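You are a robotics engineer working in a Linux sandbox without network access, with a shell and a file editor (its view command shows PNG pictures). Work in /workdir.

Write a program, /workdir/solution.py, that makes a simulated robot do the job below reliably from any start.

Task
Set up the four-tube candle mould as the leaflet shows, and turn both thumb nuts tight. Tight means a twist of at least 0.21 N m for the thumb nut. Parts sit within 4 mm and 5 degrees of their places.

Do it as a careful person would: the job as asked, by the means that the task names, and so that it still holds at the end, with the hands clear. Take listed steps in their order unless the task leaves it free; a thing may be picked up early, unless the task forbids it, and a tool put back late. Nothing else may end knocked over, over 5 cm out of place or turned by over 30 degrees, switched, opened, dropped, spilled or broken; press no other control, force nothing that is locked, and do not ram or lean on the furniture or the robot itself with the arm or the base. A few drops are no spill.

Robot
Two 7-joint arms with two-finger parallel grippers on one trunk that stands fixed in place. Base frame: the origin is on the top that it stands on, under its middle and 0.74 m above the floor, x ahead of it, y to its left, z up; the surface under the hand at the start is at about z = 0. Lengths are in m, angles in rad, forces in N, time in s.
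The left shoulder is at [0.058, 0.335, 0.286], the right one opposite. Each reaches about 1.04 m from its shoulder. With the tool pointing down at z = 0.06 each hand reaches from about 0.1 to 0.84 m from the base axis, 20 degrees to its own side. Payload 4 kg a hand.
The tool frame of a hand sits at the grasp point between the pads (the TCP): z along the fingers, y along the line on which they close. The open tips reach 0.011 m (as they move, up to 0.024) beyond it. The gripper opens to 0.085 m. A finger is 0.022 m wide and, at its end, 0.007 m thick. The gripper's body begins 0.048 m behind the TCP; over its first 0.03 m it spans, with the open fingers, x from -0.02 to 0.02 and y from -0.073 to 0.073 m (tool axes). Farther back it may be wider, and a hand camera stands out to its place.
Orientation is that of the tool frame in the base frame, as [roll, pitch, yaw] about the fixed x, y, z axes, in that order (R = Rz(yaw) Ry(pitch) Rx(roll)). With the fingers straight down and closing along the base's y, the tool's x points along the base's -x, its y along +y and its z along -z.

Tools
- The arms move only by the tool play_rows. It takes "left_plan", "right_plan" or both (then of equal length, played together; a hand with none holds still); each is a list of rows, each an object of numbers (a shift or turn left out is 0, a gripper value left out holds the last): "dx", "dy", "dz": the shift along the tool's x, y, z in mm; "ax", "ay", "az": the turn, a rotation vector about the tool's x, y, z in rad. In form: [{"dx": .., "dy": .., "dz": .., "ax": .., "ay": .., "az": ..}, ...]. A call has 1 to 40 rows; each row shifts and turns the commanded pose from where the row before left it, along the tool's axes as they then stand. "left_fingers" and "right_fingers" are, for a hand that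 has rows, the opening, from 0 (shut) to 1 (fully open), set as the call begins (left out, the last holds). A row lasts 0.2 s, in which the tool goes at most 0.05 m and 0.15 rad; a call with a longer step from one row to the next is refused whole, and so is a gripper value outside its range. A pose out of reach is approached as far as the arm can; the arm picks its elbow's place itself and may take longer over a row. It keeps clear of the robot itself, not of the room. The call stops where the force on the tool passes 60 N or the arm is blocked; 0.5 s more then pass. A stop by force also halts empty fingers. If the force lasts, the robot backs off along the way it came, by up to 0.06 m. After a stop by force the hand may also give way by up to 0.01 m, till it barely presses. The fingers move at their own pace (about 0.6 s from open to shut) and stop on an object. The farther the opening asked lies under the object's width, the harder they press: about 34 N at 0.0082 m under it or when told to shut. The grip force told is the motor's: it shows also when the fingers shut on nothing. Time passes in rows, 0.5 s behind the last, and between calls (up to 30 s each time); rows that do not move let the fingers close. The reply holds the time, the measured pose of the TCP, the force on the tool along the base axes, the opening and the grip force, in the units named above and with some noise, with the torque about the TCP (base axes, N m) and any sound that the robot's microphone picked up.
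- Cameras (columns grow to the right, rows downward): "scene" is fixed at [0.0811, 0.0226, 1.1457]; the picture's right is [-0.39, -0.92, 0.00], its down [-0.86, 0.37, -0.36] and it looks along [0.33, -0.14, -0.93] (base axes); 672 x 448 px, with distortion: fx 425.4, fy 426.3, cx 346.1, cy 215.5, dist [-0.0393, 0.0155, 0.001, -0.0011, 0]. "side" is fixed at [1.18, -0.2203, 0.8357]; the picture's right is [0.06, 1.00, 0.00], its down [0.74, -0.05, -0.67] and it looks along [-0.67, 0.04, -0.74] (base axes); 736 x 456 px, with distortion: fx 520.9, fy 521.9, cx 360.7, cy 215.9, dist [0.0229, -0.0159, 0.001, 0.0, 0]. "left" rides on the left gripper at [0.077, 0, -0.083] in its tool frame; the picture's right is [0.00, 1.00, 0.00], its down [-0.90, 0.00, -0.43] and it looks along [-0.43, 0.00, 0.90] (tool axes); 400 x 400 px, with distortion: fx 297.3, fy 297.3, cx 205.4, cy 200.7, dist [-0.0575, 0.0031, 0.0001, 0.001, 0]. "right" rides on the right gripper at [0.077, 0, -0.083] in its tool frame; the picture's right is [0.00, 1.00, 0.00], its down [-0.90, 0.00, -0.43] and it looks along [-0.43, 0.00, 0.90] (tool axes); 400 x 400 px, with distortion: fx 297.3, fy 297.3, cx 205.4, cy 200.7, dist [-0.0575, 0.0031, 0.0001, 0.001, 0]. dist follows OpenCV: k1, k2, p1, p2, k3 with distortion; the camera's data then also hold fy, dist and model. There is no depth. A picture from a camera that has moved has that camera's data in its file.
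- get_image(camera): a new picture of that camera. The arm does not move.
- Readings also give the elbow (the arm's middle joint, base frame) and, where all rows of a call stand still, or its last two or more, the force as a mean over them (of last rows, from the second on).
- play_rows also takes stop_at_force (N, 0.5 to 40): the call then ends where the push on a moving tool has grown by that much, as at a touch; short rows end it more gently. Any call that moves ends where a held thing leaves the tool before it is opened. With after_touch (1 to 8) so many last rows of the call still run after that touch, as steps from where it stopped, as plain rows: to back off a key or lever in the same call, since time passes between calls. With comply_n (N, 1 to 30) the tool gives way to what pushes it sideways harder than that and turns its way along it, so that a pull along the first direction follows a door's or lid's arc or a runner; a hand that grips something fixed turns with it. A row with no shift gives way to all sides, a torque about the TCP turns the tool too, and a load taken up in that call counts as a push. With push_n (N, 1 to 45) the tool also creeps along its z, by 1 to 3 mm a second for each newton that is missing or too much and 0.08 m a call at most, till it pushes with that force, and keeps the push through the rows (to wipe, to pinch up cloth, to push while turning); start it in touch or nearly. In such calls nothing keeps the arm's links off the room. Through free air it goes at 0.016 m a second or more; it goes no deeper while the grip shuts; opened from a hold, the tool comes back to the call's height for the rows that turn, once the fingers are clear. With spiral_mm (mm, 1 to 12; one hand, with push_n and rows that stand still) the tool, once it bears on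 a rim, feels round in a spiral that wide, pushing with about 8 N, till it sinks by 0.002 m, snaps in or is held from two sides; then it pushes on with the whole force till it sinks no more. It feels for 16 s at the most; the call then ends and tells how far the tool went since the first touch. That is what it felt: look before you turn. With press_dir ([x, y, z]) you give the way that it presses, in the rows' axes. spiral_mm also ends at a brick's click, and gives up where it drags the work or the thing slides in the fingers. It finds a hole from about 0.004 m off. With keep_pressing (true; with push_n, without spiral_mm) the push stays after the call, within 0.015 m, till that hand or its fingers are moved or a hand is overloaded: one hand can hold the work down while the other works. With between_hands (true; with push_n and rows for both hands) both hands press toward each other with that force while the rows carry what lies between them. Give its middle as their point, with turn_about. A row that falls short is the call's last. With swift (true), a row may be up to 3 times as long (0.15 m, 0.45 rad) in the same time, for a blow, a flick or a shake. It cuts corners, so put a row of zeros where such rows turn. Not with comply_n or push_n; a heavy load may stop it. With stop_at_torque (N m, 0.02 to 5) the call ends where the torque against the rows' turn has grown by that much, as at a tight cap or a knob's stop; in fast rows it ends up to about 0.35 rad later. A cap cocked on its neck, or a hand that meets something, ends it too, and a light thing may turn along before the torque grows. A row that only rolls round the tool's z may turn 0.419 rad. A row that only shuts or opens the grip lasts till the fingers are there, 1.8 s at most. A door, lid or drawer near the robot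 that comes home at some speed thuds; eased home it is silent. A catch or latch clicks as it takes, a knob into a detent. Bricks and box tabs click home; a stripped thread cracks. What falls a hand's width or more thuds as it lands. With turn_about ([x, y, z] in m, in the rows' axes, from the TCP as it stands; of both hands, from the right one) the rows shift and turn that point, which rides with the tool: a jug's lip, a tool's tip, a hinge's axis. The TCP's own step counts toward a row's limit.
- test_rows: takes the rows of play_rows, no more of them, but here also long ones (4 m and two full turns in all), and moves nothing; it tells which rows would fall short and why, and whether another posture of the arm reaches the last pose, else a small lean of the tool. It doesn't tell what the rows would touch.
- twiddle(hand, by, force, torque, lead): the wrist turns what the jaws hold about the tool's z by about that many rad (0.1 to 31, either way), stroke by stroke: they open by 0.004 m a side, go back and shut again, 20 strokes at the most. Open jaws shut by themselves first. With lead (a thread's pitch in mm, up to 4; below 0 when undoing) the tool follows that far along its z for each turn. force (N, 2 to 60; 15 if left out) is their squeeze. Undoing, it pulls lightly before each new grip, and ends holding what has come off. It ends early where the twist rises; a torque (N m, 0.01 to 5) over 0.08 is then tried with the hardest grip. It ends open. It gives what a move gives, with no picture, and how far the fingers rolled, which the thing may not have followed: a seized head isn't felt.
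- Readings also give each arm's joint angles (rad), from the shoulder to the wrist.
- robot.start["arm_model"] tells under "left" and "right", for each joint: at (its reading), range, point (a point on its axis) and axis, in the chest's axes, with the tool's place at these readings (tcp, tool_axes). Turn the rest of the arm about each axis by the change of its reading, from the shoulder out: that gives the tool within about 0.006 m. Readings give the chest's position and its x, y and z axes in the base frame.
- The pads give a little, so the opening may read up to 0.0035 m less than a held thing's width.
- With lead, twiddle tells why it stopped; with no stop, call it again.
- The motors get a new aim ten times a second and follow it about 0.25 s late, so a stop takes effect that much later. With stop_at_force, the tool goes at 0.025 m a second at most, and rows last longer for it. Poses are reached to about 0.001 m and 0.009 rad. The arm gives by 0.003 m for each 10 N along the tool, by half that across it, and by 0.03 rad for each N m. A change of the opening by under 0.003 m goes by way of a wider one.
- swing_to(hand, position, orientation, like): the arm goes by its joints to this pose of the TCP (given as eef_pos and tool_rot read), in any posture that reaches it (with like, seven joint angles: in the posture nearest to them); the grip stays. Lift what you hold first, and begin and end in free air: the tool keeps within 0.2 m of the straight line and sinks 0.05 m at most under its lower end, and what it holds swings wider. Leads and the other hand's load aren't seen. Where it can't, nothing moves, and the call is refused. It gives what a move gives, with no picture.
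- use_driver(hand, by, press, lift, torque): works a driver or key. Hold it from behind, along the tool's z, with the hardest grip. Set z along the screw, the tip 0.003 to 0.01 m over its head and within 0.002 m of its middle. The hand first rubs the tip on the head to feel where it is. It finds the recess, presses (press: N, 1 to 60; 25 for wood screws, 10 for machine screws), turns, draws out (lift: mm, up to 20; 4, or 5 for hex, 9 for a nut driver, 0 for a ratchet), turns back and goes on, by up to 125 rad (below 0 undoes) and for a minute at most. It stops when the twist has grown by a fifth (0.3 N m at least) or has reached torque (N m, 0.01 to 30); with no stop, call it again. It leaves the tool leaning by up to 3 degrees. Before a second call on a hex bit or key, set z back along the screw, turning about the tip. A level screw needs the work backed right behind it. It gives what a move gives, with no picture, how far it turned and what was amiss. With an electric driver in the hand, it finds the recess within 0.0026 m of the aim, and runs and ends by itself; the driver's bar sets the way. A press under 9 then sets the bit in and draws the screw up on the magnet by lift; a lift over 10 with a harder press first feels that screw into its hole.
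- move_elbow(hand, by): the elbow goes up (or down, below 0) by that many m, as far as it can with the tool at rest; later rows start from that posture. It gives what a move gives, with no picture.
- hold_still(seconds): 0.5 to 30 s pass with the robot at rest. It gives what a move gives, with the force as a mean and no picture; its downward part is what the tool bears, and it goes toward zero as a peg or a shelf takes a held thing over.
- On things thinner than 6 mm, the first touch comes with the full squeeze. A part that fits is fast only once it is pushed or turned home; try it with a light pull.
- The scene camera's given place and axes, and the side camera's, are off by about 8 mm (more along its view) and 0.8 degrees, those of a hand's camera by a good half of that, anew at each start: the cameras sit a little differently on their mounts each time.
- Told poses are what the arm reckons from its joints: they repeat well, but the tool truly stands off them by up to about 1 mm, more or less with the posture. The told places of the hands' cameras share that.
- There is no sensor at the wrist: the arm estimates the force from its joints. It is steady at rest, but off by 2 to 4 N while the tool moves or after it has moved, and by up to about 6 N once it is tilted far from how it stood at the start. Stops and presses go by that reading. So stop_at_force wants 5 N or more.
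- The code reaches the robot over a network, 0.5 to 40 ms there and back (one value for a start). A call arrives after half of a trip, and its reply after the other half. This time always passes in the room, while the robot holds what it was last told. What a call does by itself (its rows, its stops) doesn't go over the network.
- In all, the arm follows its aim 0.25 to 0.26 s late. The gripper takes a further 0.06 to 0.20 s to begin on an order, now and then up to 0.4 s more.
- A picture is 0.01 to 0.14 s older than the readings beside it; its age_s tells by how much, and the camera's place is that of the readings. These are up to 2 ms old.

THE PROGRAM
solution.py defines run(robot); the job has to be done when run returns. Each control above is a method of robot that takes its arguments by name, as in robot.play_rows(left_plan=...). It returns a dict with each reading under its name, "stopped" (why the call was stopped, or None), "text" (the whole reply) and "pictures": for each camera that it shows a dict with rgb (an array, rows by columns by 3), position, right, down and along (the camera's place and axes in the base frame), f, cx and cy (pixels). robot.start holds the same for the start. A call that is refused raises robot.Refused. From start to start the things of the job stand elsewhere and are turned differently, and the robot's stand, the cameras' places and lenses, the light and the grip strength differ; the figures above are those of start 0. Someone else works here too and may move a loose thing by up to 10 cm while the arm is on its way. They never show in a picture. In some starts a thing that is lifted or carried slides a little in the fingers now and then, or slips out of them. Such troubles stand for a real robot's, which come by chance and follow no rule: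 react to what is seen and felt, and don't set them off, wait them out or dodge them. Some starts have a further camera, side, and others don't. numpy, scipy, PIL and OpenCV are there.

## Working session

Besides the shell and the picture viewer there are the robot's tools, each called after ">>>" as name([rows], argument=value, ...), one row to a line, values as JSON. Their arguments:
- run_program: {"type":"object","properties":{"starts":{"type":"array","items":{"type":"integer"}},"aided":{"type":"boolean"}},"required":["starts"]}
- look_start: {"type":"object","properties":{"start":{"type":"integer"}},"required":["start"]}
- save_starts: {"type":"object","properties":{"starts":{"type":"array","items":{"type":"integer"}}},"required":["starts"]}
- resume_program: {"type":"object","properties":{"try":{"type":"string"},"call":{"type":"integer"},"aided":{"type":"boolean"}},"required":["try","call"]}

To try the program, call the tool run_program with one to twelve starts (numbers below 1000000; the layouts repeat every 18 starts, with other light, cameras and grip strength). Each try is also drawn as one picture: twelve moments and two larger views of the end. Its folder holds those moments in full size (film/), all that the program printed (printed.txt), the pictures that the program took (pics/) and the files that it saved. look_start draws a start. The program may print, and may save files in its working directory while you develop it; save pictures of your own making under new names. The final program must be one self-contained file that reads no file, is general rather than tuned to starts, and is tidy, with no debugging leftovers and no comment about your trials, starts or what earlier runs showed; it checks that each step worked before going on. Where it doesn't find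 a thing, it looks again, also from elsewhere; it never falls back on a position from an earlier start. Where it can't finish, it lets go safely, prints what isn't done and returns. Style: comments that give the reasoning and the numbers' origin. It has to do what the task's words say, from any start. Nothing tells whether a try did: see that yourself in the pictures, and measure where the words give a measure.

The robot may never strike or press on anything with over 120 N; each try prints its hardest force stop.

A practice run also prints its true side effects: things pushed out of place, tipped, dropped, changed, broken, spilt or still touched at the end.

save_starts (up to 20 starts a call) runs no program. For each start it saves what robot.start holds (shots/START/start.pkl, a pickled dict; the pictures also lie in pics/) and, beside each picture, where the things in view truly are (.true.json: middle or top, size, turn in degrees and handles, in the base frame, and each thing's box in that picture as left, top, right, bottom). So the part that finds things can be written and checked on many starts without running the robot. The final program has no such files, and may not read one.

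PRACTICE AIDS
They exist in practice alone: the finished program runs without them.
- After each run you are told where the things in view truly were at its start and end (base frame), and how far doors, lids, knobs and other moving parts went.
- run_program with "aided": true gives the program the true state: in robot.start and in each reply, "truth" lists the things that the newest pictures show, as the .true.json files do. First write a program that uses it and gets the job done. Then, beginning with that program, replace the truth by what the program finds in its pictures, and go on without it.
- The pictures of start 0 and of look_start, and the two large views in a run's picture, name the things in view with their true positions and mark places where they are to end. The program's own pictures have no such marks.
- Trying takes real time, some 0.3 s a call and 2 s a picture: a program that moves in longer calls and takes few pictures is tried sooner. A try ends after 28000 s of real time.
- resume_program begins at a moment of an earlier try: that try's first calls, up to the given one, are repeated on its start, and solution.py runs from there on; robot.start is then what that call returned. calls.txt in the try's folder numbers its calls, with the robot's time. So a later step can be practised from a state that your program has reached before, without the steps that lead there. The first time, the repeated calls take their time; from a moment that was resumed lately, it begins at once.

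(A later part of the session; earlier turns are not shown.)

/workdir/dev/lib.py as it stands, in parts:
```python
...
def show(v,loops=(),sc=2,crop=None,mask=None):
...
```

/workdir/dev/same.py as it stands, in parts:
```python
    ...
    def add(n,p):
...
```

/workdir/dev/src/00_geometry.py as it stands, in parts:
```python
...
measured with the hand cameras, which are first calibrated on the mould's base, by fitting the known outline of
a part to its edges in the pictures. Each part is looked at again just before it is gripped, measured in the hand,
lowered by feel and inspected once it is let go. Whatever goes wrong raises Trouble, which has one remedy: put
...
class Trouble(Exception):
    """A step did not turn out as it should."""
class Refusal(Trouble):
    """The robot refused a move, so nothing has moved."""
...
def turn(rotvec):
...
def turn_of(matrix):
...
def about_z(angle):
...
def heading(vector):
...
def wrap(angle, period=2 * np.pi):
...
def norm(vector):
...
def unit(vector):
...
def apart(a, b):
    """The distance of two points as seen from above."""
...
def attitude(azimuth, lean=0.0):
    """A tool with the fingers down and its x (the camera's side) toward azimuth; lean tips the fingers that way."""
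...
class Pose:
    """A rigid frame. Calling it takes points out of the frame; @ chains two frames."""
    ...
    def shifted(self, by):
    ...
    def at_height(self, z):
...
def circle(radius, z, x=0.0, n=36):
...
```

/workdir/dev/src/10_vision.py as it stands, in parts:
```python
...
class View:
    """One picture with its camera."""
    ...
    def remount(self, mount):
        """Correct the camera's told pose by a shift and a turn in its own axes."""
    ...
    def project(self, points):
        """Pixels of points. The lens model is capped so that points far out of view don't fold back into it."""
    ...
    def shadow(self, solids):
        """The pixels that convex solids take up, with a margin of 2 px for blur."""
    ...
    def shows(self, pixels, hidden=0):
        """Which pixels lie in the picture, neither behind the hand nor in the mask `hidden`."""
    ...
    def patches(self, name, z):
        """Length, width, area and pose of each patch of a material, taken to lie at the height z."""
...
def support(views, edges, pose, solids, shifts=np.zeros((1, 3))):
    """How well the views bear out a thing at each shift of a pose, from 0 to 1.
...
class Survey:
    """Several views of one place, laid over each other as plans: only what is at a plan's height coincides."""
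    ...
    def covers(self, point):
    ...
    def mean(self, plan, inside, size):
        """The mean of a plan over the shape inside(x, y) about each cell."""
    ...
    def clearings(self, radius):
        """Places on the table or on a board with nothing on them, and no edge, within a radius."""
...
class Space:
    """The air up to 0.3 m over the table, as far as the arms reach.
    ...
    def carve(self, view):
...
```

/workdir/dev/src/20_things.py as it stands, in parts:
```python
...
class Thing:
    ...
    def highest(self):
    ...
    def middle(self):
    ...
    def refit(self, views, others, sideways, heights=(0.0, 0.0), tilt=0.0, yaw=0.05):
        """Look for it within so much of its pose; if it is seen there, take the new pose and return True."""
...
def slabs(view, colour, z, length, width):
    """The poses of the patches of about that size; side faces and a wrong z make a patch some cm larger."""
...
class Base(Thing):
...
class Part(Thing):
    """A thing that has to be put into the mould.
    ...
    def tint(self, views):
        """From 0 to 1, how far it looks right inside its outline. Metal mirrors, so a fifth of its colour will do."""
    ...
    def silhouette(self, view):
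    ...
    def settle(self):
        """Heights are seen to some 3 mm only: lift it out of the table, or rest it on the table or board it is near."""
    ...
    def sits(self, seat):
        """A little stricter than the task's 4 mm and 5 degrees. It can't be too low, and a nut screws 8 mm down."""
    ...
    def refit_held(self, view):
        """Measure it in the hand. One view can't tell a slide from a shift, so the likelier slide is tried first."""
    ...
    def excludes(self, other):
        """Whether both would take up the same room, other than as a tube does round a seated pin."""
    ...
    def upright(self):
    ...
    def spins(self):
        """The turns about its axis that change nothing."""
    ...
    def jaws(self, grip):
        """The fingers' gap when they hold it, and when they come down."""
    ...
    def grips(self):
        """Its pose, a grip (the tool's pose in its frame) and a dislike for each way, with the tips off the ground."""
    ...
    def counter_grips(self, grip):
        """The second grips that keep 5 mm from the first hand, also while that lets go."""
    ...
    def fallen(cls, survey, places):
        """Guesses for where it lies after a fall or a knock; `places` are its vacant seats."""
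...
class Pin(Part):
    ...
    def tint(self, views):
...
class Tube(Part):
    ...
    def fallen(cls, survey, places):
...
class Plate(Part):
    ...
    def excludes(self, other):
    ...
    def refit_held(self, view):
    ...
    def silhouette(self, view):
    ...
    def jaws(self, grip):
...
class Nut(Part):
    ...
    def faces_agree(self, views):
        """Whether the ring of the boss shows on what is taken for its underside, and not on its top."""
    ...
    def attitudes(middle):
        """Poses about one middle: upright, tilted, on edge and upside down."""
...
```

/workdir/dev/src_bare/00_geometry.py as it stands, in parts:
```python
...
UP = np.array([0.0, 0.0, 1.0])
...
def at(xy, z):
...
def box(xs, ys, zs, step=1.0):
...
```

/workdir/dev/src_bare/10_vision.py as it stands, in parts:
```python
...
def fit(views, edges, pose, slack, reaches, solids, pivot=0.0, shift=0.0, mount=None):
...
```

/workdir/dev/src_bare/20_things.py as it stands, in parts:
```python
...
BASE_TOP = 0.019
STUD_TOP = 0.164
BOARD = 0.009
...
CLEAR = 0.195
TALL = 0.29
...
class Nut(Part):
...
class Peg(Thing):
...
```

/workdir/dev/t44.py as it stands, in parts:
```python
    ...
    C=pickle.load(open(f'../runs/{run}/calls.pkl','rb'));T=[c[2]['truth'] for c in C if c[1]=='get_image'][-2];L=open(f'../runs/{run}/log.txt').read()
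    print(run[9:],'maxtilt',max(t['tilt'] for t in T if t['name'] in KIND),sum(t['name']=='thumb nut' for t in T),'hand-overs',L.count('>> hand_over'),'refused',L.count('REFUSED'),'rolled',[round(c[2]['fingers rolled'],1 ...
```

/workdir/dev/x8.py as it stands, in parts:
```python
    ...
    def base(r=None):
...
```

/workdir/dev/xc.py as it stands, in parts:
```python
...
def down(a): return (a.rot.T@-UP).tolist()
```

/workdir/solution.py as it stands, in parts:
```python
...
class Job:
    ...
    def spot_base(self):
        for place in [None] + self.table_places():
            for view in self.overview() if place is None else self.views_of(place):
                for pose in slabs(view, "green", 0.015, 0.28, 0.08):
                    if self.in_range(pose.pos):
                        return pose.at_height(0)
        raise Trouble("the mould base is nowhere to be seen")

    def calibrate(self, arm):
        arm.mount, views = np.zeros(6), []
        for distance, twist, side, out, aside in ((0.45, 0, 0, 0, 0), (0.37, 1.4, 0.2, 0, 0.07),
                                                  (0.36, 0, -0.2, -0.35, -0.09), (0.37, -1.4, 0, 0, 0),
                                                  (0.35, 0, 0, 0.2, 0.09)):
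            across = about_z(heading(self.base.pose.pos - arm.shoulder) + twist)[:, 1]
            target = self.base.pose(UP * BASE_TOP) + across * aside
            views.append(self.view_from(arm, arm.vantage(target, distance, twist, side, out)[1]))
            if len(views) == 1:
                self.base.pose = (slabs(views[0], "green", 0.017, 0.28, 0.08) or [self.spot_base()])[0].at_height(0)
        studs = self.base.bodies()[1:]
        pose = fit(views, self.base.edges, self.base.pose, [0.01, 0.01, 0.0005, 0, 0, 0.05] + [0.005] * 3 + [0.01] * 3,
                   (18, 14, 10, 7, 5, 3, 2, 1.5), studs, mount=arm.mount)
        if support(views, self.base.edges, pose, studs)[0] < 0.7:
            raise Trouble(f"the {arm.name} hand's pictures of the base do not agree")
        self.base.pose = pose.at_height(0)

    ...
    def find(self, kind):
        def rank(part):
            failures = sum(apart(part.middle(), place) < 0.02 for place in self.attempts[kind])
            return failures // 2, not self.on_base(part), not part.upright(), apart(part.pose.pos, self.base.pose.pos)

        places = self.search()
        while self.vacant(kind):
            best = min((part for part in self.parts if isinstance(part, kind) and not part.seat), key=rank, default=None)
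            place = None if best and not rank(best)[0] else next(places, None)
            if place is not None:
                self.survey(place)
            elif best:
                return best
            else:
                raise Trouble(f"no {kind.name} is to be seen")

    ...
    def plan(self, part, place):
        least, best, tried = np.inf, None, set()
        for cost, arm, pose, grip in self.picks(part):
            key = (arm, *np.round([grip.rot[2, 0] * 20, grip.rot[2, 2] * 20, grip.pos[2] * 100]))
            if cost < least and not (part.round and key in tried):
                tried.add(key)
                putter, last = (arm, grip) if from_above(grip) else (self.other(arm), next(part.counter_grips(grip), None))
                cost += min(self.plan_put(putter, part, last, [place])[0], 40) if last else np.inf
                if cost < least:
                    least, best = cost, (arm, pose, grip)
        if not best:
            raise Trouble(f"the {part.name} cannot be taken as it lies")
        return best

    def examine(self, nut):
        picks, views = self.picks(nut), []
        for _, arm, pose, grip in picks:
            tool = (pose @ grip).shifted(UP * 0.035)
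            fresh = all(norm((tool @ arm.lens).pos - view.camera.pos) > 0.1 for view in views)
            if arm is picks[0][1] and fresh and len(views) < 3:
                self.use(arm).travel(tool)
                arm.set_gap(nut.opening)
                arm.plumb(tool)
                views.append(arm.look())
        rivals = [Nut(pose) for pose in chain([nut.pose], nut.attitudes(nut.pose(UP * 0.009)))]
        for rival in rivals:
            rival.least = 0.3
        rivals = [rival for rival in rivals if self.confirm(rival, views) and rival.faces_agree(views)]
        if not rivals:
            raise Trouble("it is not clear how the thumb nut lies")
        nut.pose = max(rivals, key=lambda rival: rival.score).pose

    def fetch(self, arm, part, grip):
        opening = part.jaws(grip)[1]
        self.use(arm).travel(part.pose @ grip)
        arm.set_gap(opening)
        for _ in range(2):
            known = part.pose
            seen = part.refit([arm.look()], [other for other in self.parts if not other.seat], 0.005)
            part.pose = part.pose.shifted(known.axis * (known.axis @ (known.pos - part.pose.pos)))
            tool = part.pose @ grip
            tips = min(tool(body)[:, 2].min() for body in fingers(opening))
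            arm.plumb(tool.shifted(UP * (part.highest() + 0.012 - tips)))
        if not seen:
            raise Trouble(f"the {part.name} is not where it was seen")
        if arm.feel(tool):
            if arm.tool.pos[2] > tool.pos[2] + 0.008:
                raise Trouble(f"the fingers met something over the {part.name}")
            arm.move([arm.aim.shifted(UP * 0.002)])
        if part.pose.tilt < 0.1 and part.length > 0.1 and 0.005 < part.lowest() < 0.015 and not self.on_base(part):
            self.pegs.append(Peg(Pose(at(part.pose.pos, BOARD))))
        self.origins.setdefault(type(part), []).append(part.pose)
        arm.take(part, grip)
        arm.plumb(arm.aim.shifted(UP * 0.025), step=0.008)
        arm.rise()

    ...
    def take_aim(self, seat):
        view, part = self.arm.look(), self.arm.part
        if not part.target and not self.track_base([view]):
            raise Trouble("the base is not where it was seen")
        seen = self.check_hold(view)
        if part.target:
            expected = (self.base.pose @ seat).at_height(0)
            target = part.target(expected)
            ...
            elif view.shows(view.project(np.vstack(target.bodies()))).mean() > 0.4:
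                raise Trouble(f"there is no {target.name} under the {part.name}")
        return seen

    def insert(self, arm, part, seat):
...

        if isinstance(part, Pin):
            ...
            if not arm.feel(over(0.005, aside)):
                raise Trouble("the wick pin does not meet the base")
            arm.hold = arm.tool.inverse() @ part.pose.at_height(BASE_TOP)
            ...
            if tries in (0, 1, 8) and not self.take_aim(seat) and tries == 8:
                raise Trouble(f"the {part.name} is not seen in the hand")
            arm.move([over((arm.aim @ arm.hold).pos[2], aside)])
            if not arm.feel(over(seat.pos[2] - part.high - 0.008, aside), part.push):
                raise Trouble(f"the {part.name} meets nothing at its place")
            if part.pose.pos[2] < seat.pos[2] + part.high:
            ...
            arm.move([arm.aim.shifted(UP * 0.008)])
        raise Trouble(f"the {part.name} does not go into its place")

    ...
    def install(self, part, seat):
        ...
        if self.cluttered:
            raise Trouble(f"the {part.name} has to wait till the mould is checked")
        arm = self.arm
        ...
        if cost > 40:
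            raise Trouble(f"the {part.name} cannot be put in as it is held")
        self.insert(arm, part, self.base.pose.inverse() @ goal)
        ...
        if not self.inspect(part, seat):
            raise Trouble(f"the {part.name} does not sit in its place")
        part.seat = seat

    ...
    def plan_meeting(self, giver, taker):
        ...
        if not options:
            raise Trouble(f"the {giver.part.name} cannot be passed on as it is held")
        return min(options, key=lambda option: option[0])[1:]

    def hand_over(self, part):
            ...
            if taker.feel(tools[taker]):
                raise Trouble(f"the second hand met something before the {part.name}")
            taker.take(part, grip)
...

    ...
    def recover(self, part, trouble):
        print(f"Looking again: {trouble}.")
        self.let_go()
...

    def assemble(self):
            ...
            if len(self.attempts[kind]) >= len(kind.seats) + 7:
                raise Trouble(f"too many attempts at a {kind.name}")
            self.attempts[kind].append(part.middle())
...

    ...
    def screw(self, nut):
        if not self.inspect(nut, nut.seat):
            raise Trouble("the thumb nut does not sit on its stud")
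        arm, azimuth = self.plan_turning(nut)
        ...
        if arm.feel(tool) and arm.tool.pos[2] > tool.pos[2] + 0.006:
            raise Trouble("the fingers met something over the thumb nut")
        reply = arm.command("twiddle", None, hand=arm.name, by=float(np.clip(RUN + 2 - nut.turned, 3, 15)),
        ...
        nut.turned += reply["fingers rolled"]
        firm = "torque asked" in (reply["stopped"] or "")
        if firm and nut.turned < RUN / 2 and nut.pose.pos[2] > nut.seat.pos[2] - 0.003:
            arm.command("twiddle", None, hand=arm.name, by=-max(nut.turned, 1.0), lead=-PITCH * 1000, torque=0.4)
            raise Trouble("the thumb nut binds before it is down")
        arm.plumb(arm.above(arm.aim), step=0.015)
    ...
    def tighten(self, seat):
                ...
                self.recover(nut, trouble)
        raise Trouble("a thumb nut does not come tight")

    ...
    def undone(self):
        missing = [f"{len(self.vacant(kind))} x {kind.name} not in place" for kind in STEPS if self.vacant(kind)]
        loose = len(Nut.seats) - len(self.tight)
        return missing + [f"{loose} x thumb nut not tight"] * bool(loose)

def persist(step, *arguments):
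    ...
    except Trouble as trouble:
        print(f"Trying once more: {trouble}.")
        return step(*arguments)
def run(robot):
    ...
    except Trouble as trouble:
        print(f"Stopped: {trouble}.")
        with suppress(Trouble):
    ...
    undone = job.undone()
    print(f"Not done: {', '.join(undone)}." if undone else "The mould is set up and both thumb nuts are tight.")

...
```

```bash
cd /workdir/dev; cat > src/30_arm.py <<'EOF'


# ---------------------------------------------------------------------------------------------------- the arms

FULL_GAP = 0.085
PAD = 0.015  # how far beyond the TCP the middle of the nearly shut pads lies
LOOSE = 0.014  # the fingers open by this to let go: enough to come clear, and short of the neighbouring tube
WIDE = 0.03  # and by this to take a part from the other hand, where it is not seen


def hand_boxes(gap):
    """Half the hand as boxes (x, y and z ranges in the tool's frame): pad, finger, link, body, camera, wrist."""
    # The fingers swing on links, so their tips reach farther as they shut.
    tip, y = np.interp(gap, [0, 0.025, 0.051, FULL_GAP], [0.024, 0.0234, 0.0202, 0.011]), gap / 2
    return np.array([[(-0.011, 0.011), (y, y + 0.008), (tip - 0.06, tip)],
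                     [(-0.011, 0.011), (y, y + 0.015), (tip - 0.06, tip - 0.017)],
                     [(-0.02, 0.018), (y, y + 0.045), (-0.075, tip - 0.047)],
                     [(-0.025, 0.025), (0, 0.073), (-0.08, -0.046)],
                     [(0.02, 0.105), (0, 0.035), (-0.13, -0.066)],
                     [(-0.052, 0.052), (0, 0.06), (-0.36, -0.078)]])


def halves(boxes, step=1.0):
    return [box(*sides, step) * [1, mirror, 1] for sides in boxes for mirror in (1, -1)]


def fingers(gap):
    return halves(hand_boxes(gap)[:3])


# The edges of the open pads as the hand's own camera sees them.
PAD_EDGES = [(np.linspace(*ends, 8) * [1, side, 1])[::side] for side in (1, -1) for ends in (
    ((0.011, 0.0443, -0.013), (0.011, 0.0443, 0.009)),
    ((0.008, 0.04275, 0.0113), (-0.008, 0.04275, 0.0113)),
    ((-0.011, 0.04275, 0.009), (-0.011, 0.04275, -0.013)))]
# All of the hand but its fingers, with a margin of 15 mm.
HAND_BULK = np.vstack(halves(hand_boxes(FULL_GAP)[3:] + [-0.015, 0.015], 0.04))


def clearance(tool, gap, cloud):
    """The distance from the hand to the nearest point of a cloud, up to 1 cm."""
    local = tool.inverse()(cloud)
    local[:, 1] = abs(local[:, 1])
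    local = local[(abs(local[:, 0] - 0.025) < 0.09) & (local[:, 1] < 0.1) & (local[:, 2] < 0.035)][:, None]
    boxes = hand_boxes(gap)
    outside = np.maximum(np.maximum(boxes[..., 0] - local, local - boxes[..., 1]), 0)
    return np.linalg.norm(outside, axis=2).min(initial=0.01)


class Arm:
    """One arm with its gripper, its camera and what it holds."""

    NEAR, FAR = 0.255, 0.712  # from shoulder to wrist, with the elbow almost at its stop and almost straight

    def __init__(self, robot, name, space):
        self.robot, self.name, self.space = robot, name, space
        model = robot.start["arm_model"][name]
        chest = Pose(robot.start["chest position"], np.array(robot.start["chest axes"]).T)
        self.zero, self.limits = np.array(model["at"]), np.array(model["range"])
        self.points, self.axes = chest(model["point"]), np.array(model["axis"]) @ chest.rot.T
        self.home = chest @ Pose(model["tcp"], np.array(model["tool_axes"]).T)
        # With all joints at 0 the arm points straight up, and its axes lie along z, y, z, y, z, y, z.
        stretched, points, axes = self.forward(np.zeros(7))
        self.stretched, self.sense = stretched.rot, np.sign(axes.sum(1))
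        self.shoulder = at(points[0], points[1][2])
        self.upper, self.fore = norm(points[3] - points[1]), norm(points[5] - points[3])
        self.hand = norm(stretched.pos - points[5])
        self.part, self.hold, self.width = None, None, 0.0  # what it holds, its pose in the tool's frame, its width
        self.failed = []  # tool poses that have not worked out
        self.read(robot.start)
        self.aim = self.tool  # the commanded pose, from which rows count
        self.lens = self.tool.inverse() @ View(robot.start["pictures"][name]).told
        self.mount = np.zeros(6)  # by how much the camera sits off its told pose

    # Planning

    def forward(self, q):
        """The tool's pose, and a point and the axis of each joint, for joint angles."""
        moved, points, axes = Pose(np.zeros(3)), [], []
        for axis, point, angle in zip(self.axes, self.points, q - self.zero):
            points.append(moved(point))
            axes.append(moved.rot @ axis)
            step = turn(axis * angle)
            moved = moved @ Pose(point - step @ point, step)
        return moved @ self.home, np.array(points), np.array(axes)

    def wrist(self, tool):
        """From the shoulder to the wrist."""
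        return tool.pos - self.hand * tool.axis - self.shoulder

    def reaches(self, tool):
        return self.NEAR - 0.001 < norm(self.wrist(tool)) < self.FAR + 0.001

    def within_reach(self, tool):
        """The tool, moved on its level toward or away from the shoulder as far as is needed to reach it."""
        wrist = self.wrist(tool)
        radius = norm(wrist[:2])
        least, most = [np.sqrt(max(span ** 2 - wrist[2] ** 2, 0.01)) for span in (self.NEAR, self.FAR)]
        return tool.shifted(unit(at(wrist, 0)) * (np.clip(radius, least, most) - radius))

    def inverse(self, tool):
        """Joint angles with the elbow up, high over the work; None if there are none."""
        wrist = self.wrist(tool)
        span = norm(wrist)
        cos = (span ** 2 - self.upper ** 2 - self.fore ** 2) / (2 * self.upper * self.fore)
        if abs(cos) > 0.97:
            return None
        bend = np.arccos(cos)
        lift = np.arccos(wrist[2] / span) - np.arcsin(self.fore * np.sin(bend) / span)
        # The right elbow is swung aside, since a shelf stands beside and behind that shoulder.
        swivel = np.interp(heading(wrist), [0.0, 0.8], [0.5, -0.3]) if self.name == "right" else 0.0
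        q = np.array([heading(wrist), lift, -swivel, bend, 0, 0, 0]) * self.sense
        free = [0, 1, 3]
        for _ in range(5):
            straight, points, axes = self.forward(q)
            miss = self.shoulder + wrist - points[5]
            if norm(miss) < 0.001:
                break
            jacobian = np.cross(axes[free], points[5] - points[free]).T
            q[free] += np.clip(np.linalg.lstsq(jacobian, miss, rcond=1e-3)[0], -0.4, 0.4)
        else:
            return None
        rest = self.stretched @ straight.rot.T @ tool.rot @ self.stretched.T  # the wrist makes it by z, y, z turns
        a, b = np.arctan2(rest[1, 2], rest[0, 2]), np.arccos(np.clip(rest[2, 2], -1, 1))
        c = np.arctan2(rest[2, 1], -rest[2, 0])
        if abs(a) > 2.0:
            a, b, c = wrap(a + np.pi), -b, wrap(c + np.pi)
        q[4:] = np.array([a, b, c]) * self.sense[4:]
        return q if ((q > self.limits[:, 0] + 0.04) & (q < self.limits[:, 1] - 0.04)).all() else None

    def strain(self, tool):
        """How awkward a pose is. All costs share one scale: 1 is a slight dislike, 40 is past trying."""
        q = self.inverse(tool) if self.reaches(tool) else None
        if q is None or max(abs(q[4]), abs(q[6])) > 2.75:  # leaves the wrist room for corrections
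            return np.inf
        cost = 0.2 * q[6] ** 2 + 0.2 * q[4] ** 2
        bulk = tool(HAND_BULK)
        for column, top in ((self.shoulder, 0.3), (self.shoulder * [1, -1, 1], 0.6)):  # the two shoulders' columns
            room = np.linalg.norm(bulk[bulk[:, 2] < top, :2] - column[:2], axis=1).min(initial=1.0)
            cost += (max(0.0, 0.11 - room) / 0.02) ** 2
        cost += 3 * sum(apart(tool.pos, other.pos) < 0.05 and norm(tool.rot - other.rot) < 0.5 for other in self.failed)
        if self.name == "right":  # the upper arm should neither turn nor lean toward the shelf
            cost += 20 * max(0.0, -0.2 - q[0]) + 20 * max(0.0, 0.15 - q[1])
        else:  # the forearm should not reach across in front of the resting right arm
            cost += (max(0.0, -0.15 - tool(-UP * self.hand)[1]) / 0.02) ** 2
        return cost

    def vantage(self, target, distance, twist=0.0, side=0.0, out=0.0):
        """Cost, tool pose and slant for a look at a target, slanted to the side and as near as may be by `out`."""
        bearing = heading(target - self.shoulder)
        options = []
        for slant in np.linspace(-0.7, 0.7, 15):
            tip = turn(about_z(bearing) @ [side, -slant, 0])
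            rot = tip @ attitude(bearing + twist, 0.35)  # the target then lies just over the fingers in the picture
            tool = Pose(target + tip[:, 2] * distance - rot @ self.lens.pos, rot)
            tool = tool.shifted(tip[:, 2] * max(0.0, TALL - tool.pos[2]) / tip[2, 2])
            cramped = 20 * max(0.0, 0.25 - norm(self.wrist(tool)[:2]))
            options.append((self.strain(tool) + cramped + 5 * (slant - out) ** 2, tool, slant))
        return min(options, key=lambda option: option[0])

    def vantages(self, target):
        """Three looks about 25 degrees apart, which fixes heights and sees behind most things."""
        first, last = [self.vantage(target, 0.44, side=side) for side in (-0.24, 0.24)]
        others = [self.vantage(target, 0.44, out=first[2] + change) for change in (-0.4, 0.4)]
        return first, min(others, key=lambda option: option[0] - 5 * abs(option[2] - first[2])), last

    # Moving

    def read(self, reply):
        rot = Rotation.from_euler("xyz", reply[self.name + "_tool_rot"]).as_matrix()
        self.tool = Pose(reply[self.name + "_eef_pos"], rot)
        self.q = np.array(reply[self.name + "_joint angles"])
        self.gap = reply[self.name + "_finger_gap"]

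    def command(self, control, aim, **arguments):
        """Every move goes through here, so that a part that has slipped out is noticed at once."""
        try:
            reply = getattr(self.robot, control)(**arguments)
        except self.robot.Refused as refusal:
            raise Refusal(f"the {self.name} arm refused a move ({refusal})") from refusal
        self.read(reply)
        self.aim = self.tool if reply["stopped"] or aim is None else aim
        if self.part:
            self.part.pose = self.tool @ self.hold
            if self.gap < max(0.0015, self.width - 0.0045) or self.gap > self.width + 0.004:  # the pads give 3.5 mm
                name, self.part = self.part.name, None
                raise Trouble(f"the {name} is not between the fingers")
        return reply

    def follow(self, path, step=0.03, still=0, gap=None, **options):
        """Go straight from pose to pose in rows of at most `step` and 0.12 rad. Returns why it stopped, or None."""
        rows, aim = [], self.aim
        for target in path:
            shift, spin = target.pos - aim.pos, turn_of(aim.rot.T @ target.rot)
            count = int(np.ceil(max(norm(shift) / step, norm(spin) / 0.12, 1)))
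            for i in range(count):
                local = shift @ aim.rot @ turn(spin * i / count) * 1000
                rows.append(dict(zip(("dx", "dy", "dz", "ax", "ay", "az"), (np.append(local, spin) / count).tolist())))
            aim = target
        options[self.name + "_plan"] = rows + [{"dz": 0.0}] * still
        if gap is not None:
            options[self.name + "_fingers"] = float(np.clip(gap / FULL_GAP, 0, 1))
        return self.command("play_rows", aim, **options)["stopped"]

    def move(self, path, **options):
        """Follow a path on which nothing should be met."""
        stopped = self.follow(path, **options)
        if stopped:
            raise Trouble(f"the {self.name} arm was stopped ({stopped})")

    def feel(self, tool, force=Part.push):
        """Creep toward a pose; the answer is true if something was met on the way."""
        return self.follow([tool], step=0.005, stop_at_force=force)

    def set_gap(self, gap):
        self.follow([], still=3, gap=gap)

    def plumb(self, tool, **options):
        """Go straight up or down to a pose, bending the way only where the reach ends."""
        count = int(abs(tool.pos[2] - self.aim.pos[2]) / 0.027) + 2
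        self.move([self.within_reach(tool.at_height(z))
                   for z in np.linspace(self.aim.pos[2], tool.pos[2], count)], **options)

    def above(self, tool, level=CLEAR):
        """The pose raised till hand and load are over a level, and the forearm (7 cm thick) over the leaflet."""
        bodies = halves(hand_boxes(0.0))
        if self.part:
            bodies += [self.hold(solid) for solid in self.part.solids]
        lowest = min(tool(body)[:, 2].min() for body in bodies)
        return tool.shifted(UP * max(0.0, level - lowest, 0.36 - tool(-UP * self.hand)[2]))

    def rise(self, level=CLEAR):
        top = self.above(self.aim, level)
        if top.pos[2] > self.aim.pos[2] + 0.003:
            self.plumb(top)

    def swing(self, tool, like=None, halvings=2):
        """Go by the joints into the planned posture. A swing that would stray too far is made in halves."""
        like = self.inverse(tool) if like is None else like
        if like is None:
            raise Trouble(f"a pose is out of the {self.name} arm's reach")
        try:
            stopped = self.command("swing_to", tool, hand=self.name, position=tool.pos.tolist(), like=like.tolist(),
                                   orientation=Rotation.from_matrix(tool.rot).as_euler("xyz").tolist())["stopped"]
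        except Refusal:
            if not halvings:
                self.failed.append(tool)
                raise
            half = (self.q + like) / 2
            between = Pose((self.aim.pos + tool.pos) / 2, self.forward(half)[0].rot)
            self.swing(self.within_reach(self.above(between, TALL)), half, halvings - 1)
            return self.swing(tool, like, halvings - 1)
        if stopped:
            raise Trouble(f"the {self.name} arm was stopped ({stopped})")

    def travel(self, tool):
        """Go up, across and to just above a pose: higher where the air is in doubt or the hand lies on its side."""
        lane = np.linspace(at(self.aim.pos, 0), at(tool.pos, 0), 12)[:, None] + circle(0.04, CLEAR, n=8)
        level = TALL if self.space.doubt(lane.reshape(-1, 3)) or self.aim.axis[2] > -0.6 else CLEAR
        self.rise(level)
        self.swing(self.within_reach(self.above(tool, level)))
        if self.aim.pos[2] > self.above(tool).pos[2] + 0.003:
            self.plumb(self.above(tool))

    def park(self):
        """Rest high on its own side, out of the way of the other arm and of the fixed cameras' view."""
        bearing, radius = (-0.22, 0.53) if self.name == "right" else (0.7, 0.34)
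        rest = Pose(at(self.shoulder, 0.36) + about_z(bearing)[:, 0] * radius, attitude(bearing))
        if norm(rest.pos - self.tool.pos) < 0.01:
            return
        if self.q[1] * self.sense[1] < 0 and abs(self.q[2]) > 1.0:
            # An arm that is twisted over backward at the shoulder is untwisted with its upper arm upright.
            spin = self.q[0] * self.sense[0]
            between = np.array([spin, 0, wrap(bearing - spin), 1.55, 0, 1.59, self.q[6] * self.sense[6]]) * self.sense
            self.swing(self.forward(between)[0], between)
        self.travel(rest)

    # Camera and fingers

    def look(self):
        view = View(self.robot.get_image(camera=self.name)["pictures"][self.name])
        view.tool, view.told = self.tool, self.tool @ self.lens
        view.remount(self.mount)
        view.covered = view.shadow([self.tool(body) for body in fingers(self.gap)])
        return view

    def take(self, part, grip):
        """Shut on a part, which centres it between the fingers, and check by their gap that it is there."""
        self.set_gap(0.0)
        miss = self.tool.inverse()((part.pose @ grip).pos)
        self.part, self.hold, self.width = part, Pose(miss * [1, 0, 1]) @ grip.inverse(), part.jaws(grip)[0]
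        self.follow([], still=1)

    def release(self):
        self.part = None
        self.set_gap(self.gap + LOOSE)
EOF
cat > src/40_job.py <<'EOF'


# ----------------------------------------------------------------------------------------------- what is where

STEPS = (Pin, Tube, Spacer, Plate, Nut)  # the leaflet's order
AHEAD = (0.47, 0.0)  # the middle of the zone that both hands reach


class Bench:
    """What is known of the mould and its parts, and the looking that keeps it true."""

    def __init__(self, robot):
        self.robot = robot
        self.space = Space()
        self.arms = [Arm(robot, name, self.space) for name in ("left", "right")]
        self.arm = self.arms[0]  # the one at work; the other is parked
        self.base = None
        self.parts, self.pegs = [], []
        self.leads = []  # places that are worth a look
        self.attempts = {}  # for each kind, where the hand has gone for one
        self.cluttered = False  # a fallen part lies on the mould, which can't be checked till that is out of the way
        self.ground = None  # the last survey

    def things(self):
        return [self.base] + self.parts + self.pegs

    def vacant(self, kind):
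        return [seat for seat in kind.seats if all(part.seat is not seat for part in self.parts)]

    def wanted(self):
        """The kinds that are still missing, in their order."""
        return [kind for kind in STEPS if self.vacant(kind)]

    def forget(self, *parts):
        self.parts = [part for part in self.parts if part not in parts]

    def on_base(self, part):
        points = self.base.pose.inverse()(np.vstack(part.bodies()))
        return (abs(points[:, :2]) < (0.145, 0.045)).all(1).any()

    def other(self, arm):
        return self.arms[arm is self.arms[0]]

    def use(self, arm):
        if arm is not self.arm:
            self.arm.park()
            self.arm = arm
        return arm

    def overview(self):
        """Views from the fixed cameras, with both arms out of the way."""
        for arm in self.arms[::-1]:
            arm.park()
        cameras = [name for name in ("scene", "side") if name in self.robot.start["pictures"]]
        views = [View(self.robot.get_image(camera=name)["pictures"][name]) for name in cameras]
        for view in views:
            self.space.carve(view)
        return views

    def in_range(self, place):
        return place[0] > 0.05 and apart(place, AHEAD) < 0.55

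    def table_places(self):
        """Places 0.24 m apart, so that surveys of them overlap, all over the table that has been seen."""
        cells = self.space.cells[::12, ::12, 0][self.space.free[::12, ::12, 0]]
        return sorted(filter(self.in_range, cells), key=lambda cell: apart(cell, AHEAD))

    def view_from(self, arm, tool):
        self.use(arm).travel(tool)
        if arm.gap < 0.08:
            arm.set_gap(FULL_GAP)
        view = arm.look()
        self.space.carve(view)
        return view

    def views_of(self, place):
        """Three views of a place by the hand that has it easier; none if neither gets there."""
        options = {arm: arm.vantages(at(place, 0.02)) for arm in self.arms}
        costs = {arm: sum(cost for cost, _, _ in options[arm]) + 1.5 * (arm is not self.arm) for arm in self.arms}
        arm = min(costs, key=costs.get)
        try:
            return [self.view_from(arm, tool) for _, tool, _ in options[arm] if costs[arm] < 15]
        except Trouble:
            return []

    def spot_base(self):
        """The base, roughly: from the fixed cameras, or else by going over the table with the hands."""
        for place in [None] + self.table_places():
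            for view in self.overview() if place is None else self.views_of(place):
                for pose in slabs(view, "green", 0.015, 0.28, 0.08):
                    if self.in_range(pose.pos):
                        return pose.at_height(0)
        raise Trouble("the mould base is nowhere to be seen")

    def calibrate(self, arm):
        """Fit the hand camera's mount and the base's pose together.

        The mount's error turns with the hand and the base does not, so views with the hand twisted by 80 degrees
        either way, and with the base in different parts of the picture, tell the two apart.
        """
        arm.mount, views = np.zeros(6), []
        for distance, twist, side, out, aside in ((0.45, 0, 0, 0, 0), (0.37, 1.4, 0.2, 0, 0.07),
                                                  (0.36, 0, -0.2, -0.35, -0.09), (0.37, -1.4, 0, 0, 0),
                                                  (0.35, 0, 0, 0.2, 0.09)):
            across = about_z(heading(self.base.pose.pos - arm.shoulder) + twist)[:, 1]
            target = self.base.pose(UP * BASE_TOP) + across * aside
            views.append(self.view_from(arm, arm.vantage(target, distance, twist, side, out)[1]))
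            if len(views) == 1:
                self.base.pose = (slabs(views[0], "green", 0.017, 0.28, 0.08) or [self.spot_base()])[0].at_height(0)
        studs = self.base.bodies()[1:]
        pose = fit(views, self.base.edges, self.base.pose, [0.01, 0.01, 0.0005, 0, 0, 0.05] + [0.005] * 3 + [0.01] * 3,
                   (18, 14, 10, 7, 5, 3, 2, 1.5), studs, mount=arm.mount)
        if support(views, self.base.edges, pose, studs)[0] < 0.7:
            raise Trouble(f"the {arm.name} hand's pictures of the base do not agree")
        self.base.pose = pose.at_height(0)

    def place_base(self, pose):
        self.base.pose = pose
        for part in self.parts:
            if part.seat:
                part.pose = pose @ part.seat

    def track_base(self, views):
        """The base is loose and may be moved, so it is measured anew whenever it is in view."""
        known = self.base.pose
        seen = (pose for view in views for pose in slabs(view, "green", 0.017, 0.28, 0.08))
        for guess in chain([known], seen):
            self.place_base(Pose(at(guess.pos, 0), about_z(wrap(guess.yaw - known.yaw, np.pi)) @ known.rot))
            found = self.base.refit(views, self.parts, 0.003 if guess is known else 0.02)
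            self.place_base(self.base.pose if found else known)
            if found:
                return True
        return False

    def survey(self, place):
        """Replace what is known of the loose parts round a place by what is seen there now."""
        views = self.views_of(place)
        if not views:
            return
        if apart(place, self.base.pose.pos) < 0.2:
            self.track_base(views)
        survey = self.ground = Survey(views, place)
        self.parts = [part for part in self.parts if part.seat or not survey.covers(part.middle())]
        guesses = [kind(pose) for kind in self.wanted() for pose in kind.guesses(survey)]
        for kind in self.wanted()[:1]:  # the kind in hand may also have fallen, or be in its seat after all
            places = [self.base.pose @ seat for seat in self.vacant(kind)]
            guesses += map(kind, chain(places, kind.fallen(survey, places)))
        seen = [part for part in guesses if survey.covers(part.middle()) and self.confirm(part, views)]
        # Of rivals for one spot the best stays. Pins come last, since a nut looks like a plug but has a hole to show.
        for part in sorted(seen, key=lambda part: (isinstance(part, Pin), -part.score)):
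            if not any(part.excludes(other) for other in self.parts):
                self.parts.append(part)
                part.seat = next((seat for seat in self.vacant(type(part)) if part.sits(self.base.pose @ seat)), None)

    def confirm(self, part, views):
        """Fit a guess, and accept it if outline and colour bear it out and it could rest there."""
        others = [other for other in self.parts if apart(other.middle(), part.middle()) > 0.02]
        if not part.refit(views, others, 0.006, (-0.01, 0.009), 0.2 * (part.pose.tilt > 0.1)):
            return False
        doubt = self.space.doubt(part.middle() + circle(0.03, 0, n=8))  # high on the leaflet, which pictures the parts
        part.score *= part.tint(views)
        sunk = -part.lowest()
        part.settle()
        return (doubt < 0.7 and part.score > part.least + 0.3 * doubt and sunk < 0.006 + 0.01 * np.sin(part.pose.tilt)
                and part.lowest() < (STUD_TOP + 0.01 if self.on_base(part) else 0.035))

    def hints(self, views):
        """Where the fixed cameras show a patch like a board, the plate, or a pin or nut."""
        places, around = [], circle(0.03, 0.02, n=8)
        for colour, least, most in (("blue", 0.15, 0.36), ("red", 0.035, 0.32), ("brass", 0.015, 0.07)):
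            spots = [pose.pos for view in views for length, width, area, pose in view.patches(colour, 0.015)
                     if least < width and length < most and area > 0.4 * length * width]
            for spot in sorted(filter(self.in_range, spots), key=lambda spot: apart(spot, self.arm.shoulder)):
                if self.space.doubt(spot + around) < 0.4 and all(apart(spot, place) > 0.17 for place in places):
                    places.append(spot)
        return places

    def search(self):
        """Places to survey, the likeliest first."""
        while self.leads:
            yield self.leads.pop(0)
        yield from self.hints(self.overview())
        yield self.base.pose.pos
        yield from self.table_places()

    def find(self, kind):
        """The next loose part of a kind to go for; None if the search shows that all of them are seated."""
        def rank(part):  # after two failures at one spot it looks elsewhere first; what has fallen is cleared first
            failures = sum(apart(part.middle(), place) < 0.02 for place in self.attempts[kind])
            return failures // 2, not self.on_base(part), not part.upright(), apart(part.pose.pos, self.base.pose.pos)

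        places = self.search()
        while self.vacant(kind):
            loose = [part for part in self.parts if isinstance(part, kind) and not part.seat]
            best = min(loose, key=rank, default=None)
            place = None if best and not rank(best)[0] else next(places, None)
            if place is not None:
                self.survey(place)
            elif best:
                return best
            else:
                raise Trouble(f"no {kind.name} is to be seen")

    def in_place(self, part, seat, views):
        part.pose = self.base.pose @ seat
        return self.confirm(part, views) and part.sits(self.base.pose @ seat)

    def inspect(self, part, seat):
        """Whether fresh views show a part in a seat."""
        views = self.views_of(self.base.pose(seat.pos / 2))
        self.track_base(views)
        return self.in_place(part, seat, views)

    def review(self):
        """Check every seated part that lies open, as a fall may have knocked it; then again what that uncovers."""
        for _ in range(2):
            views = self.views_of(self.base.pose.pos)
            self.track_base(views)
            seated = [part for part in self.parts if part.seat]
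            doubts = [part for part in seated if not any(other.covers(part) for other in seated)
                      and not self.in_place(part, part.seat, views) and not self.inspect(part, part.seat)]
            strays = [part for part in self.parts if not part.seat and type(part) in self.wanted()[:1]]
            self.cluttered = bool(doubts) and any(map(self.on_base, strays))
            if self.cluttered or not doubts:
                return
            self.forget(*doubts)
            self.survey(self.base.pose.pos)


# ---------------------------------------------------------------------------------------------- handling parts

MEETING = np.array([0.42, 0.0, 0.41])  # where one hand passes a part to the other, high over everything
BACK = Pose(-UP * 0.1)  # a hand drawn back from there along its fingers
# Where a part is tried, in units of its play: twice at the aim, then on two rings that leave no gap.
HOPS = np.vstack([np.zeros((2, 3)), circle(1, 0, n=6), circle(2, 0, n=10)])


def from_above(grip):
    """Whether a part that is held so can be lowered into the mould: the hand is within 40 degrees of its top."""
    return grip.axis[2] < -0.75


class Hands(Bench):
    """Choosing a grip, and taking, passing, inserting and putting down a part."""

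    def __init__(self, robot):
        super().__init__(robot)
        self.origins = {}  # for each kind, the poses from which one has been taken

    def effort(self, arm, tool, gap, cloud):
        """The cost of coming down to a pose: the arm's strain there and above, tight room (under 7 mm), doubt."""
        if not (arm.reaches(tool) and arm.reaches(tool.shifted(UP * 0.035))):
            return np.inf
        bulk = tool(HAND_BULK)
        room = clearance(tool, gap, cloud) if bulk[:, 2].min() > -0.005 else 0.0
        if room < 0.001:
            return np.inf
        strain = max(arm.strain(tool), arm.strain(arm.within_reach(tool.at_height(0.32))))
        return strain + (max(0.0, 0.007 - room) / 0.002) ** 2 + 200 * self.space.doubt(bulk)

    def cloud(self, part):
        """Points of everything but the part."""
        return np.vstack([body for thing in self.things() if thing is not part for body in thing.bodies()])

    def plan_put(self, arm, part, grip, goals):
        """The cost and the pose of the easiest goal for a held part. Over the mould it has to come straight down."""
        options, cloud = [(np.inf, None)], self.cloud(part)
        for place, spin in product(goals, part.spins()):
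            goal = place @ Pose(np.zeros(3), about_z(spin))
            tool = goal @ grip
            top = tool.shifted(UP * (CLEAR + 0.005 - goal.pos[2]))
            if (goal.tilt < 0.1 or not spin) and (arm.reaches(top) or apart(goal.pos, self.base.pose.pos) > 0.13):
                options.append((self.effort(arm, tool, part.jaws(grip)[0] + LOOSE, cloud), goal))
        return min(options, key=lambda option: option[0])

    def picks(self, part):
        """(cost, arm, the part's pose, grip) for each way to take it, cheapest first; a slanting lift costs extra."""
        around, picks = np.vstack([self.cloud(part)] + part.bodies()), []
        for (pose, grip, dislike), arm in product(part.grips(), self.arms):
            tool = pose @ grip
            top = tool.shifted(UP * (CLEAR - part.pose.pos[2]))
            cost = self.effort(arm, tool, part.jaws(grip)[1], around) + 30 * apart(arm.within_reach(top).pos, top.pos)
            picks.append((cost + dislike + 0.5 * (arm is not self.arm), arm, pose, grip))
        return sorted((pick for pick in picks if pick[0] < 40), key=lambda pick: pick[0])

    def plan(self, part, place):
        """The arm, pose and grip that are cheapest for taking a part and putting it in, by a second hand if need be."""
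        least, best, tried = np.inf, None, set()
        for cost, arm, pose, grip in self.picks(part):
            # Grips on a round part that differ only by a spin are put in alike, so the cheapest stands for them all.
            key = (arm, *np.round([grip.rot[2, 0] * 20, grip.rot[2, 2] * 20, grip.pos[2] * 100]))
            if cost < least and not (part.round and key in tried):
                tried.add(key)
                putter, last = arm, grip
                if not from_above(grip):
                    putter, last = self.other(arm), next(part.counter_grips(grip), None)
                cost += min(self.plan_put(putter, part, last, [place])[0], 40) if last else np.inf
                if cost < least:
                    least, best = cost, (arm, pose, grip)
        if not best:
            raise Trouble(f"the {part.name} cannot be taken as it lies")
        return best

    def examine(self, nut):
        """Settle which way up a nut lies; that shows only from close by."""
        picks, views = self.picks(nut), []
        for _, arm, pose, grip in picks:
            tool = (pose @ grip).shifted(UP * 0.035)
            fresh = all(norm((tool @ arm.lens).pos - view.camera.pos) > 0.1 for view in views)
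            if arm is picks[0][1] and fresh and len(views) < 3:
                self.use(arm).travel(tool)
                arm.set_gap(nut.opening)
                arm.plumb(tool)
                views.append(arm.look())
        rivals = [Nut(pose) for pose in chain([nut.pose], nut.attitudes(nut.pose(UP * 0.009)))]
        for rival in rivals:
            rival.least = 0.3  # from so near, the knurls roughen the outline
        rivals = [rival for rival in rivals if self.confirm(rival, views) and rival.faces_agree(views)]
        if not rivals:
            raise Trouble("it is not clear how the thumb nut lies")
        nut.pose = max(rivals, key=lambda rival: rival.score).pose

    def fetch(self, arm, part, grip):
        """Take a part up. It is looked at twice on the way down, the last time from 12 mm, in case it has moved."""
        opening = part.jaws(grip)[1]
        self.use(arm).travel(part.pose @ grip)
        arm.set_gap(opening)
        for _ in range(2):
            known = part.pose
            seen = part.refit([arm.look()], [other for other in self.parts if not other.seat], 0.005)
            part.pose = part.pose.shifted(known.axis * (known.axis @ (known.pos - part.pose.pos)))  # only sideways
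            tool = part.pose @ grip
            tips = min(tool(body)[:, 2].min() for body in fingers(opening))
            arm.plumb(tool.shifted(UP * (part.highest() + 0.012 - tips)))
        if not seen:
            raise Trouble(f"the {part.name} is not where it was seen")
        if arm.feel(tool):  # near the end, that is just the ground beside it
            if arm.tool.pos[2] > tool.pos[2] + part.under + 0.01:
                raise Trouble(f"the fingers met something over the {part.name}")
            arm.move([arm.aim.shifted(UP * 0.002)])
        if part.pose.tilt < 0.1 and part.length > 0.1 and 0.005 < part.lowest() < 0.015 and not self.on_base(part):
            self.pegs.append(Peg(Pose(at(part.pose.pos, BOARD))))
        self.origins.setdefault(type(part), []).append(part.pose)
        arm.take(part, grip)
        arm.plumb(arm.aim.shifted(UP * 0.025), step=0.008)  # slowly, till it is off its holder
        arm.rise()

    def check_hold(self, view):
        """Correct the pose of the part in the fingers; the answer is whether the view shows it."""
        arm, part = self.arm, self.arm.part
        seen = part.refit_held(view)
        arm.hold = arm.tool.inverse() @ part.pose
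        return seen

    def take_aim(self, seat):
        """Measure the held part and its target in one picture, so that the errors of arm and camera drop out."""
        view, part = self.arm.look(), self.arm.part
        if not part.target and not self.track_base([view]):
            raise Trouble("the base is not where it was seen")
        seen = self.check_hold(view)
        if part.target:
            expected = (self.base.pose @ seat).at_height(0)
            target = part.target(expected)
            view.covered |= part.silhouette(view)
            in_sight = view.shows(view.project(np.vstack(target.bodies()))).mean()
            if in_sight > 0.15 and target.refit([view], [], 0.006, yaw=0.0):
                self.place_base(self.base.pose.shifted(target.pose.pos - expected.pos))
            elif in_sight > 0.4:
                raise Trouble(f"there is no {target.name} under the {part.name}")
        return seen

    def over(self, seat, height, aside=0.0):
        """The tool's pose that brings the held part's foot to a height over its seat."""
        return (self.base.pose @ seat.shifted(aside)).at_height(height) @ self.arm.hold.inverse()

    def gauge(self, seat):
        """Find how far a pin hangs below the fingers by touching it down beside its hole (radius 5 mm)."""
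        arm, pin = self.arm, self.arm.part
        sides = [np.array([0, y, 0]) for y in (-0.007, 0.007)]
        aside = max(sides, key=lambda side: clearance(self.over(seat, BASE_TOP, side), pin.width, self.cloud(pin)))
        arm.travel(self.over(seat, CLEAR, aside))
        self.track_base([arm.look()])
        arm.move([self.over(seat, CLEAR, aside)])
        if not arm.feel(self.over(seat, 0.005, aside)):
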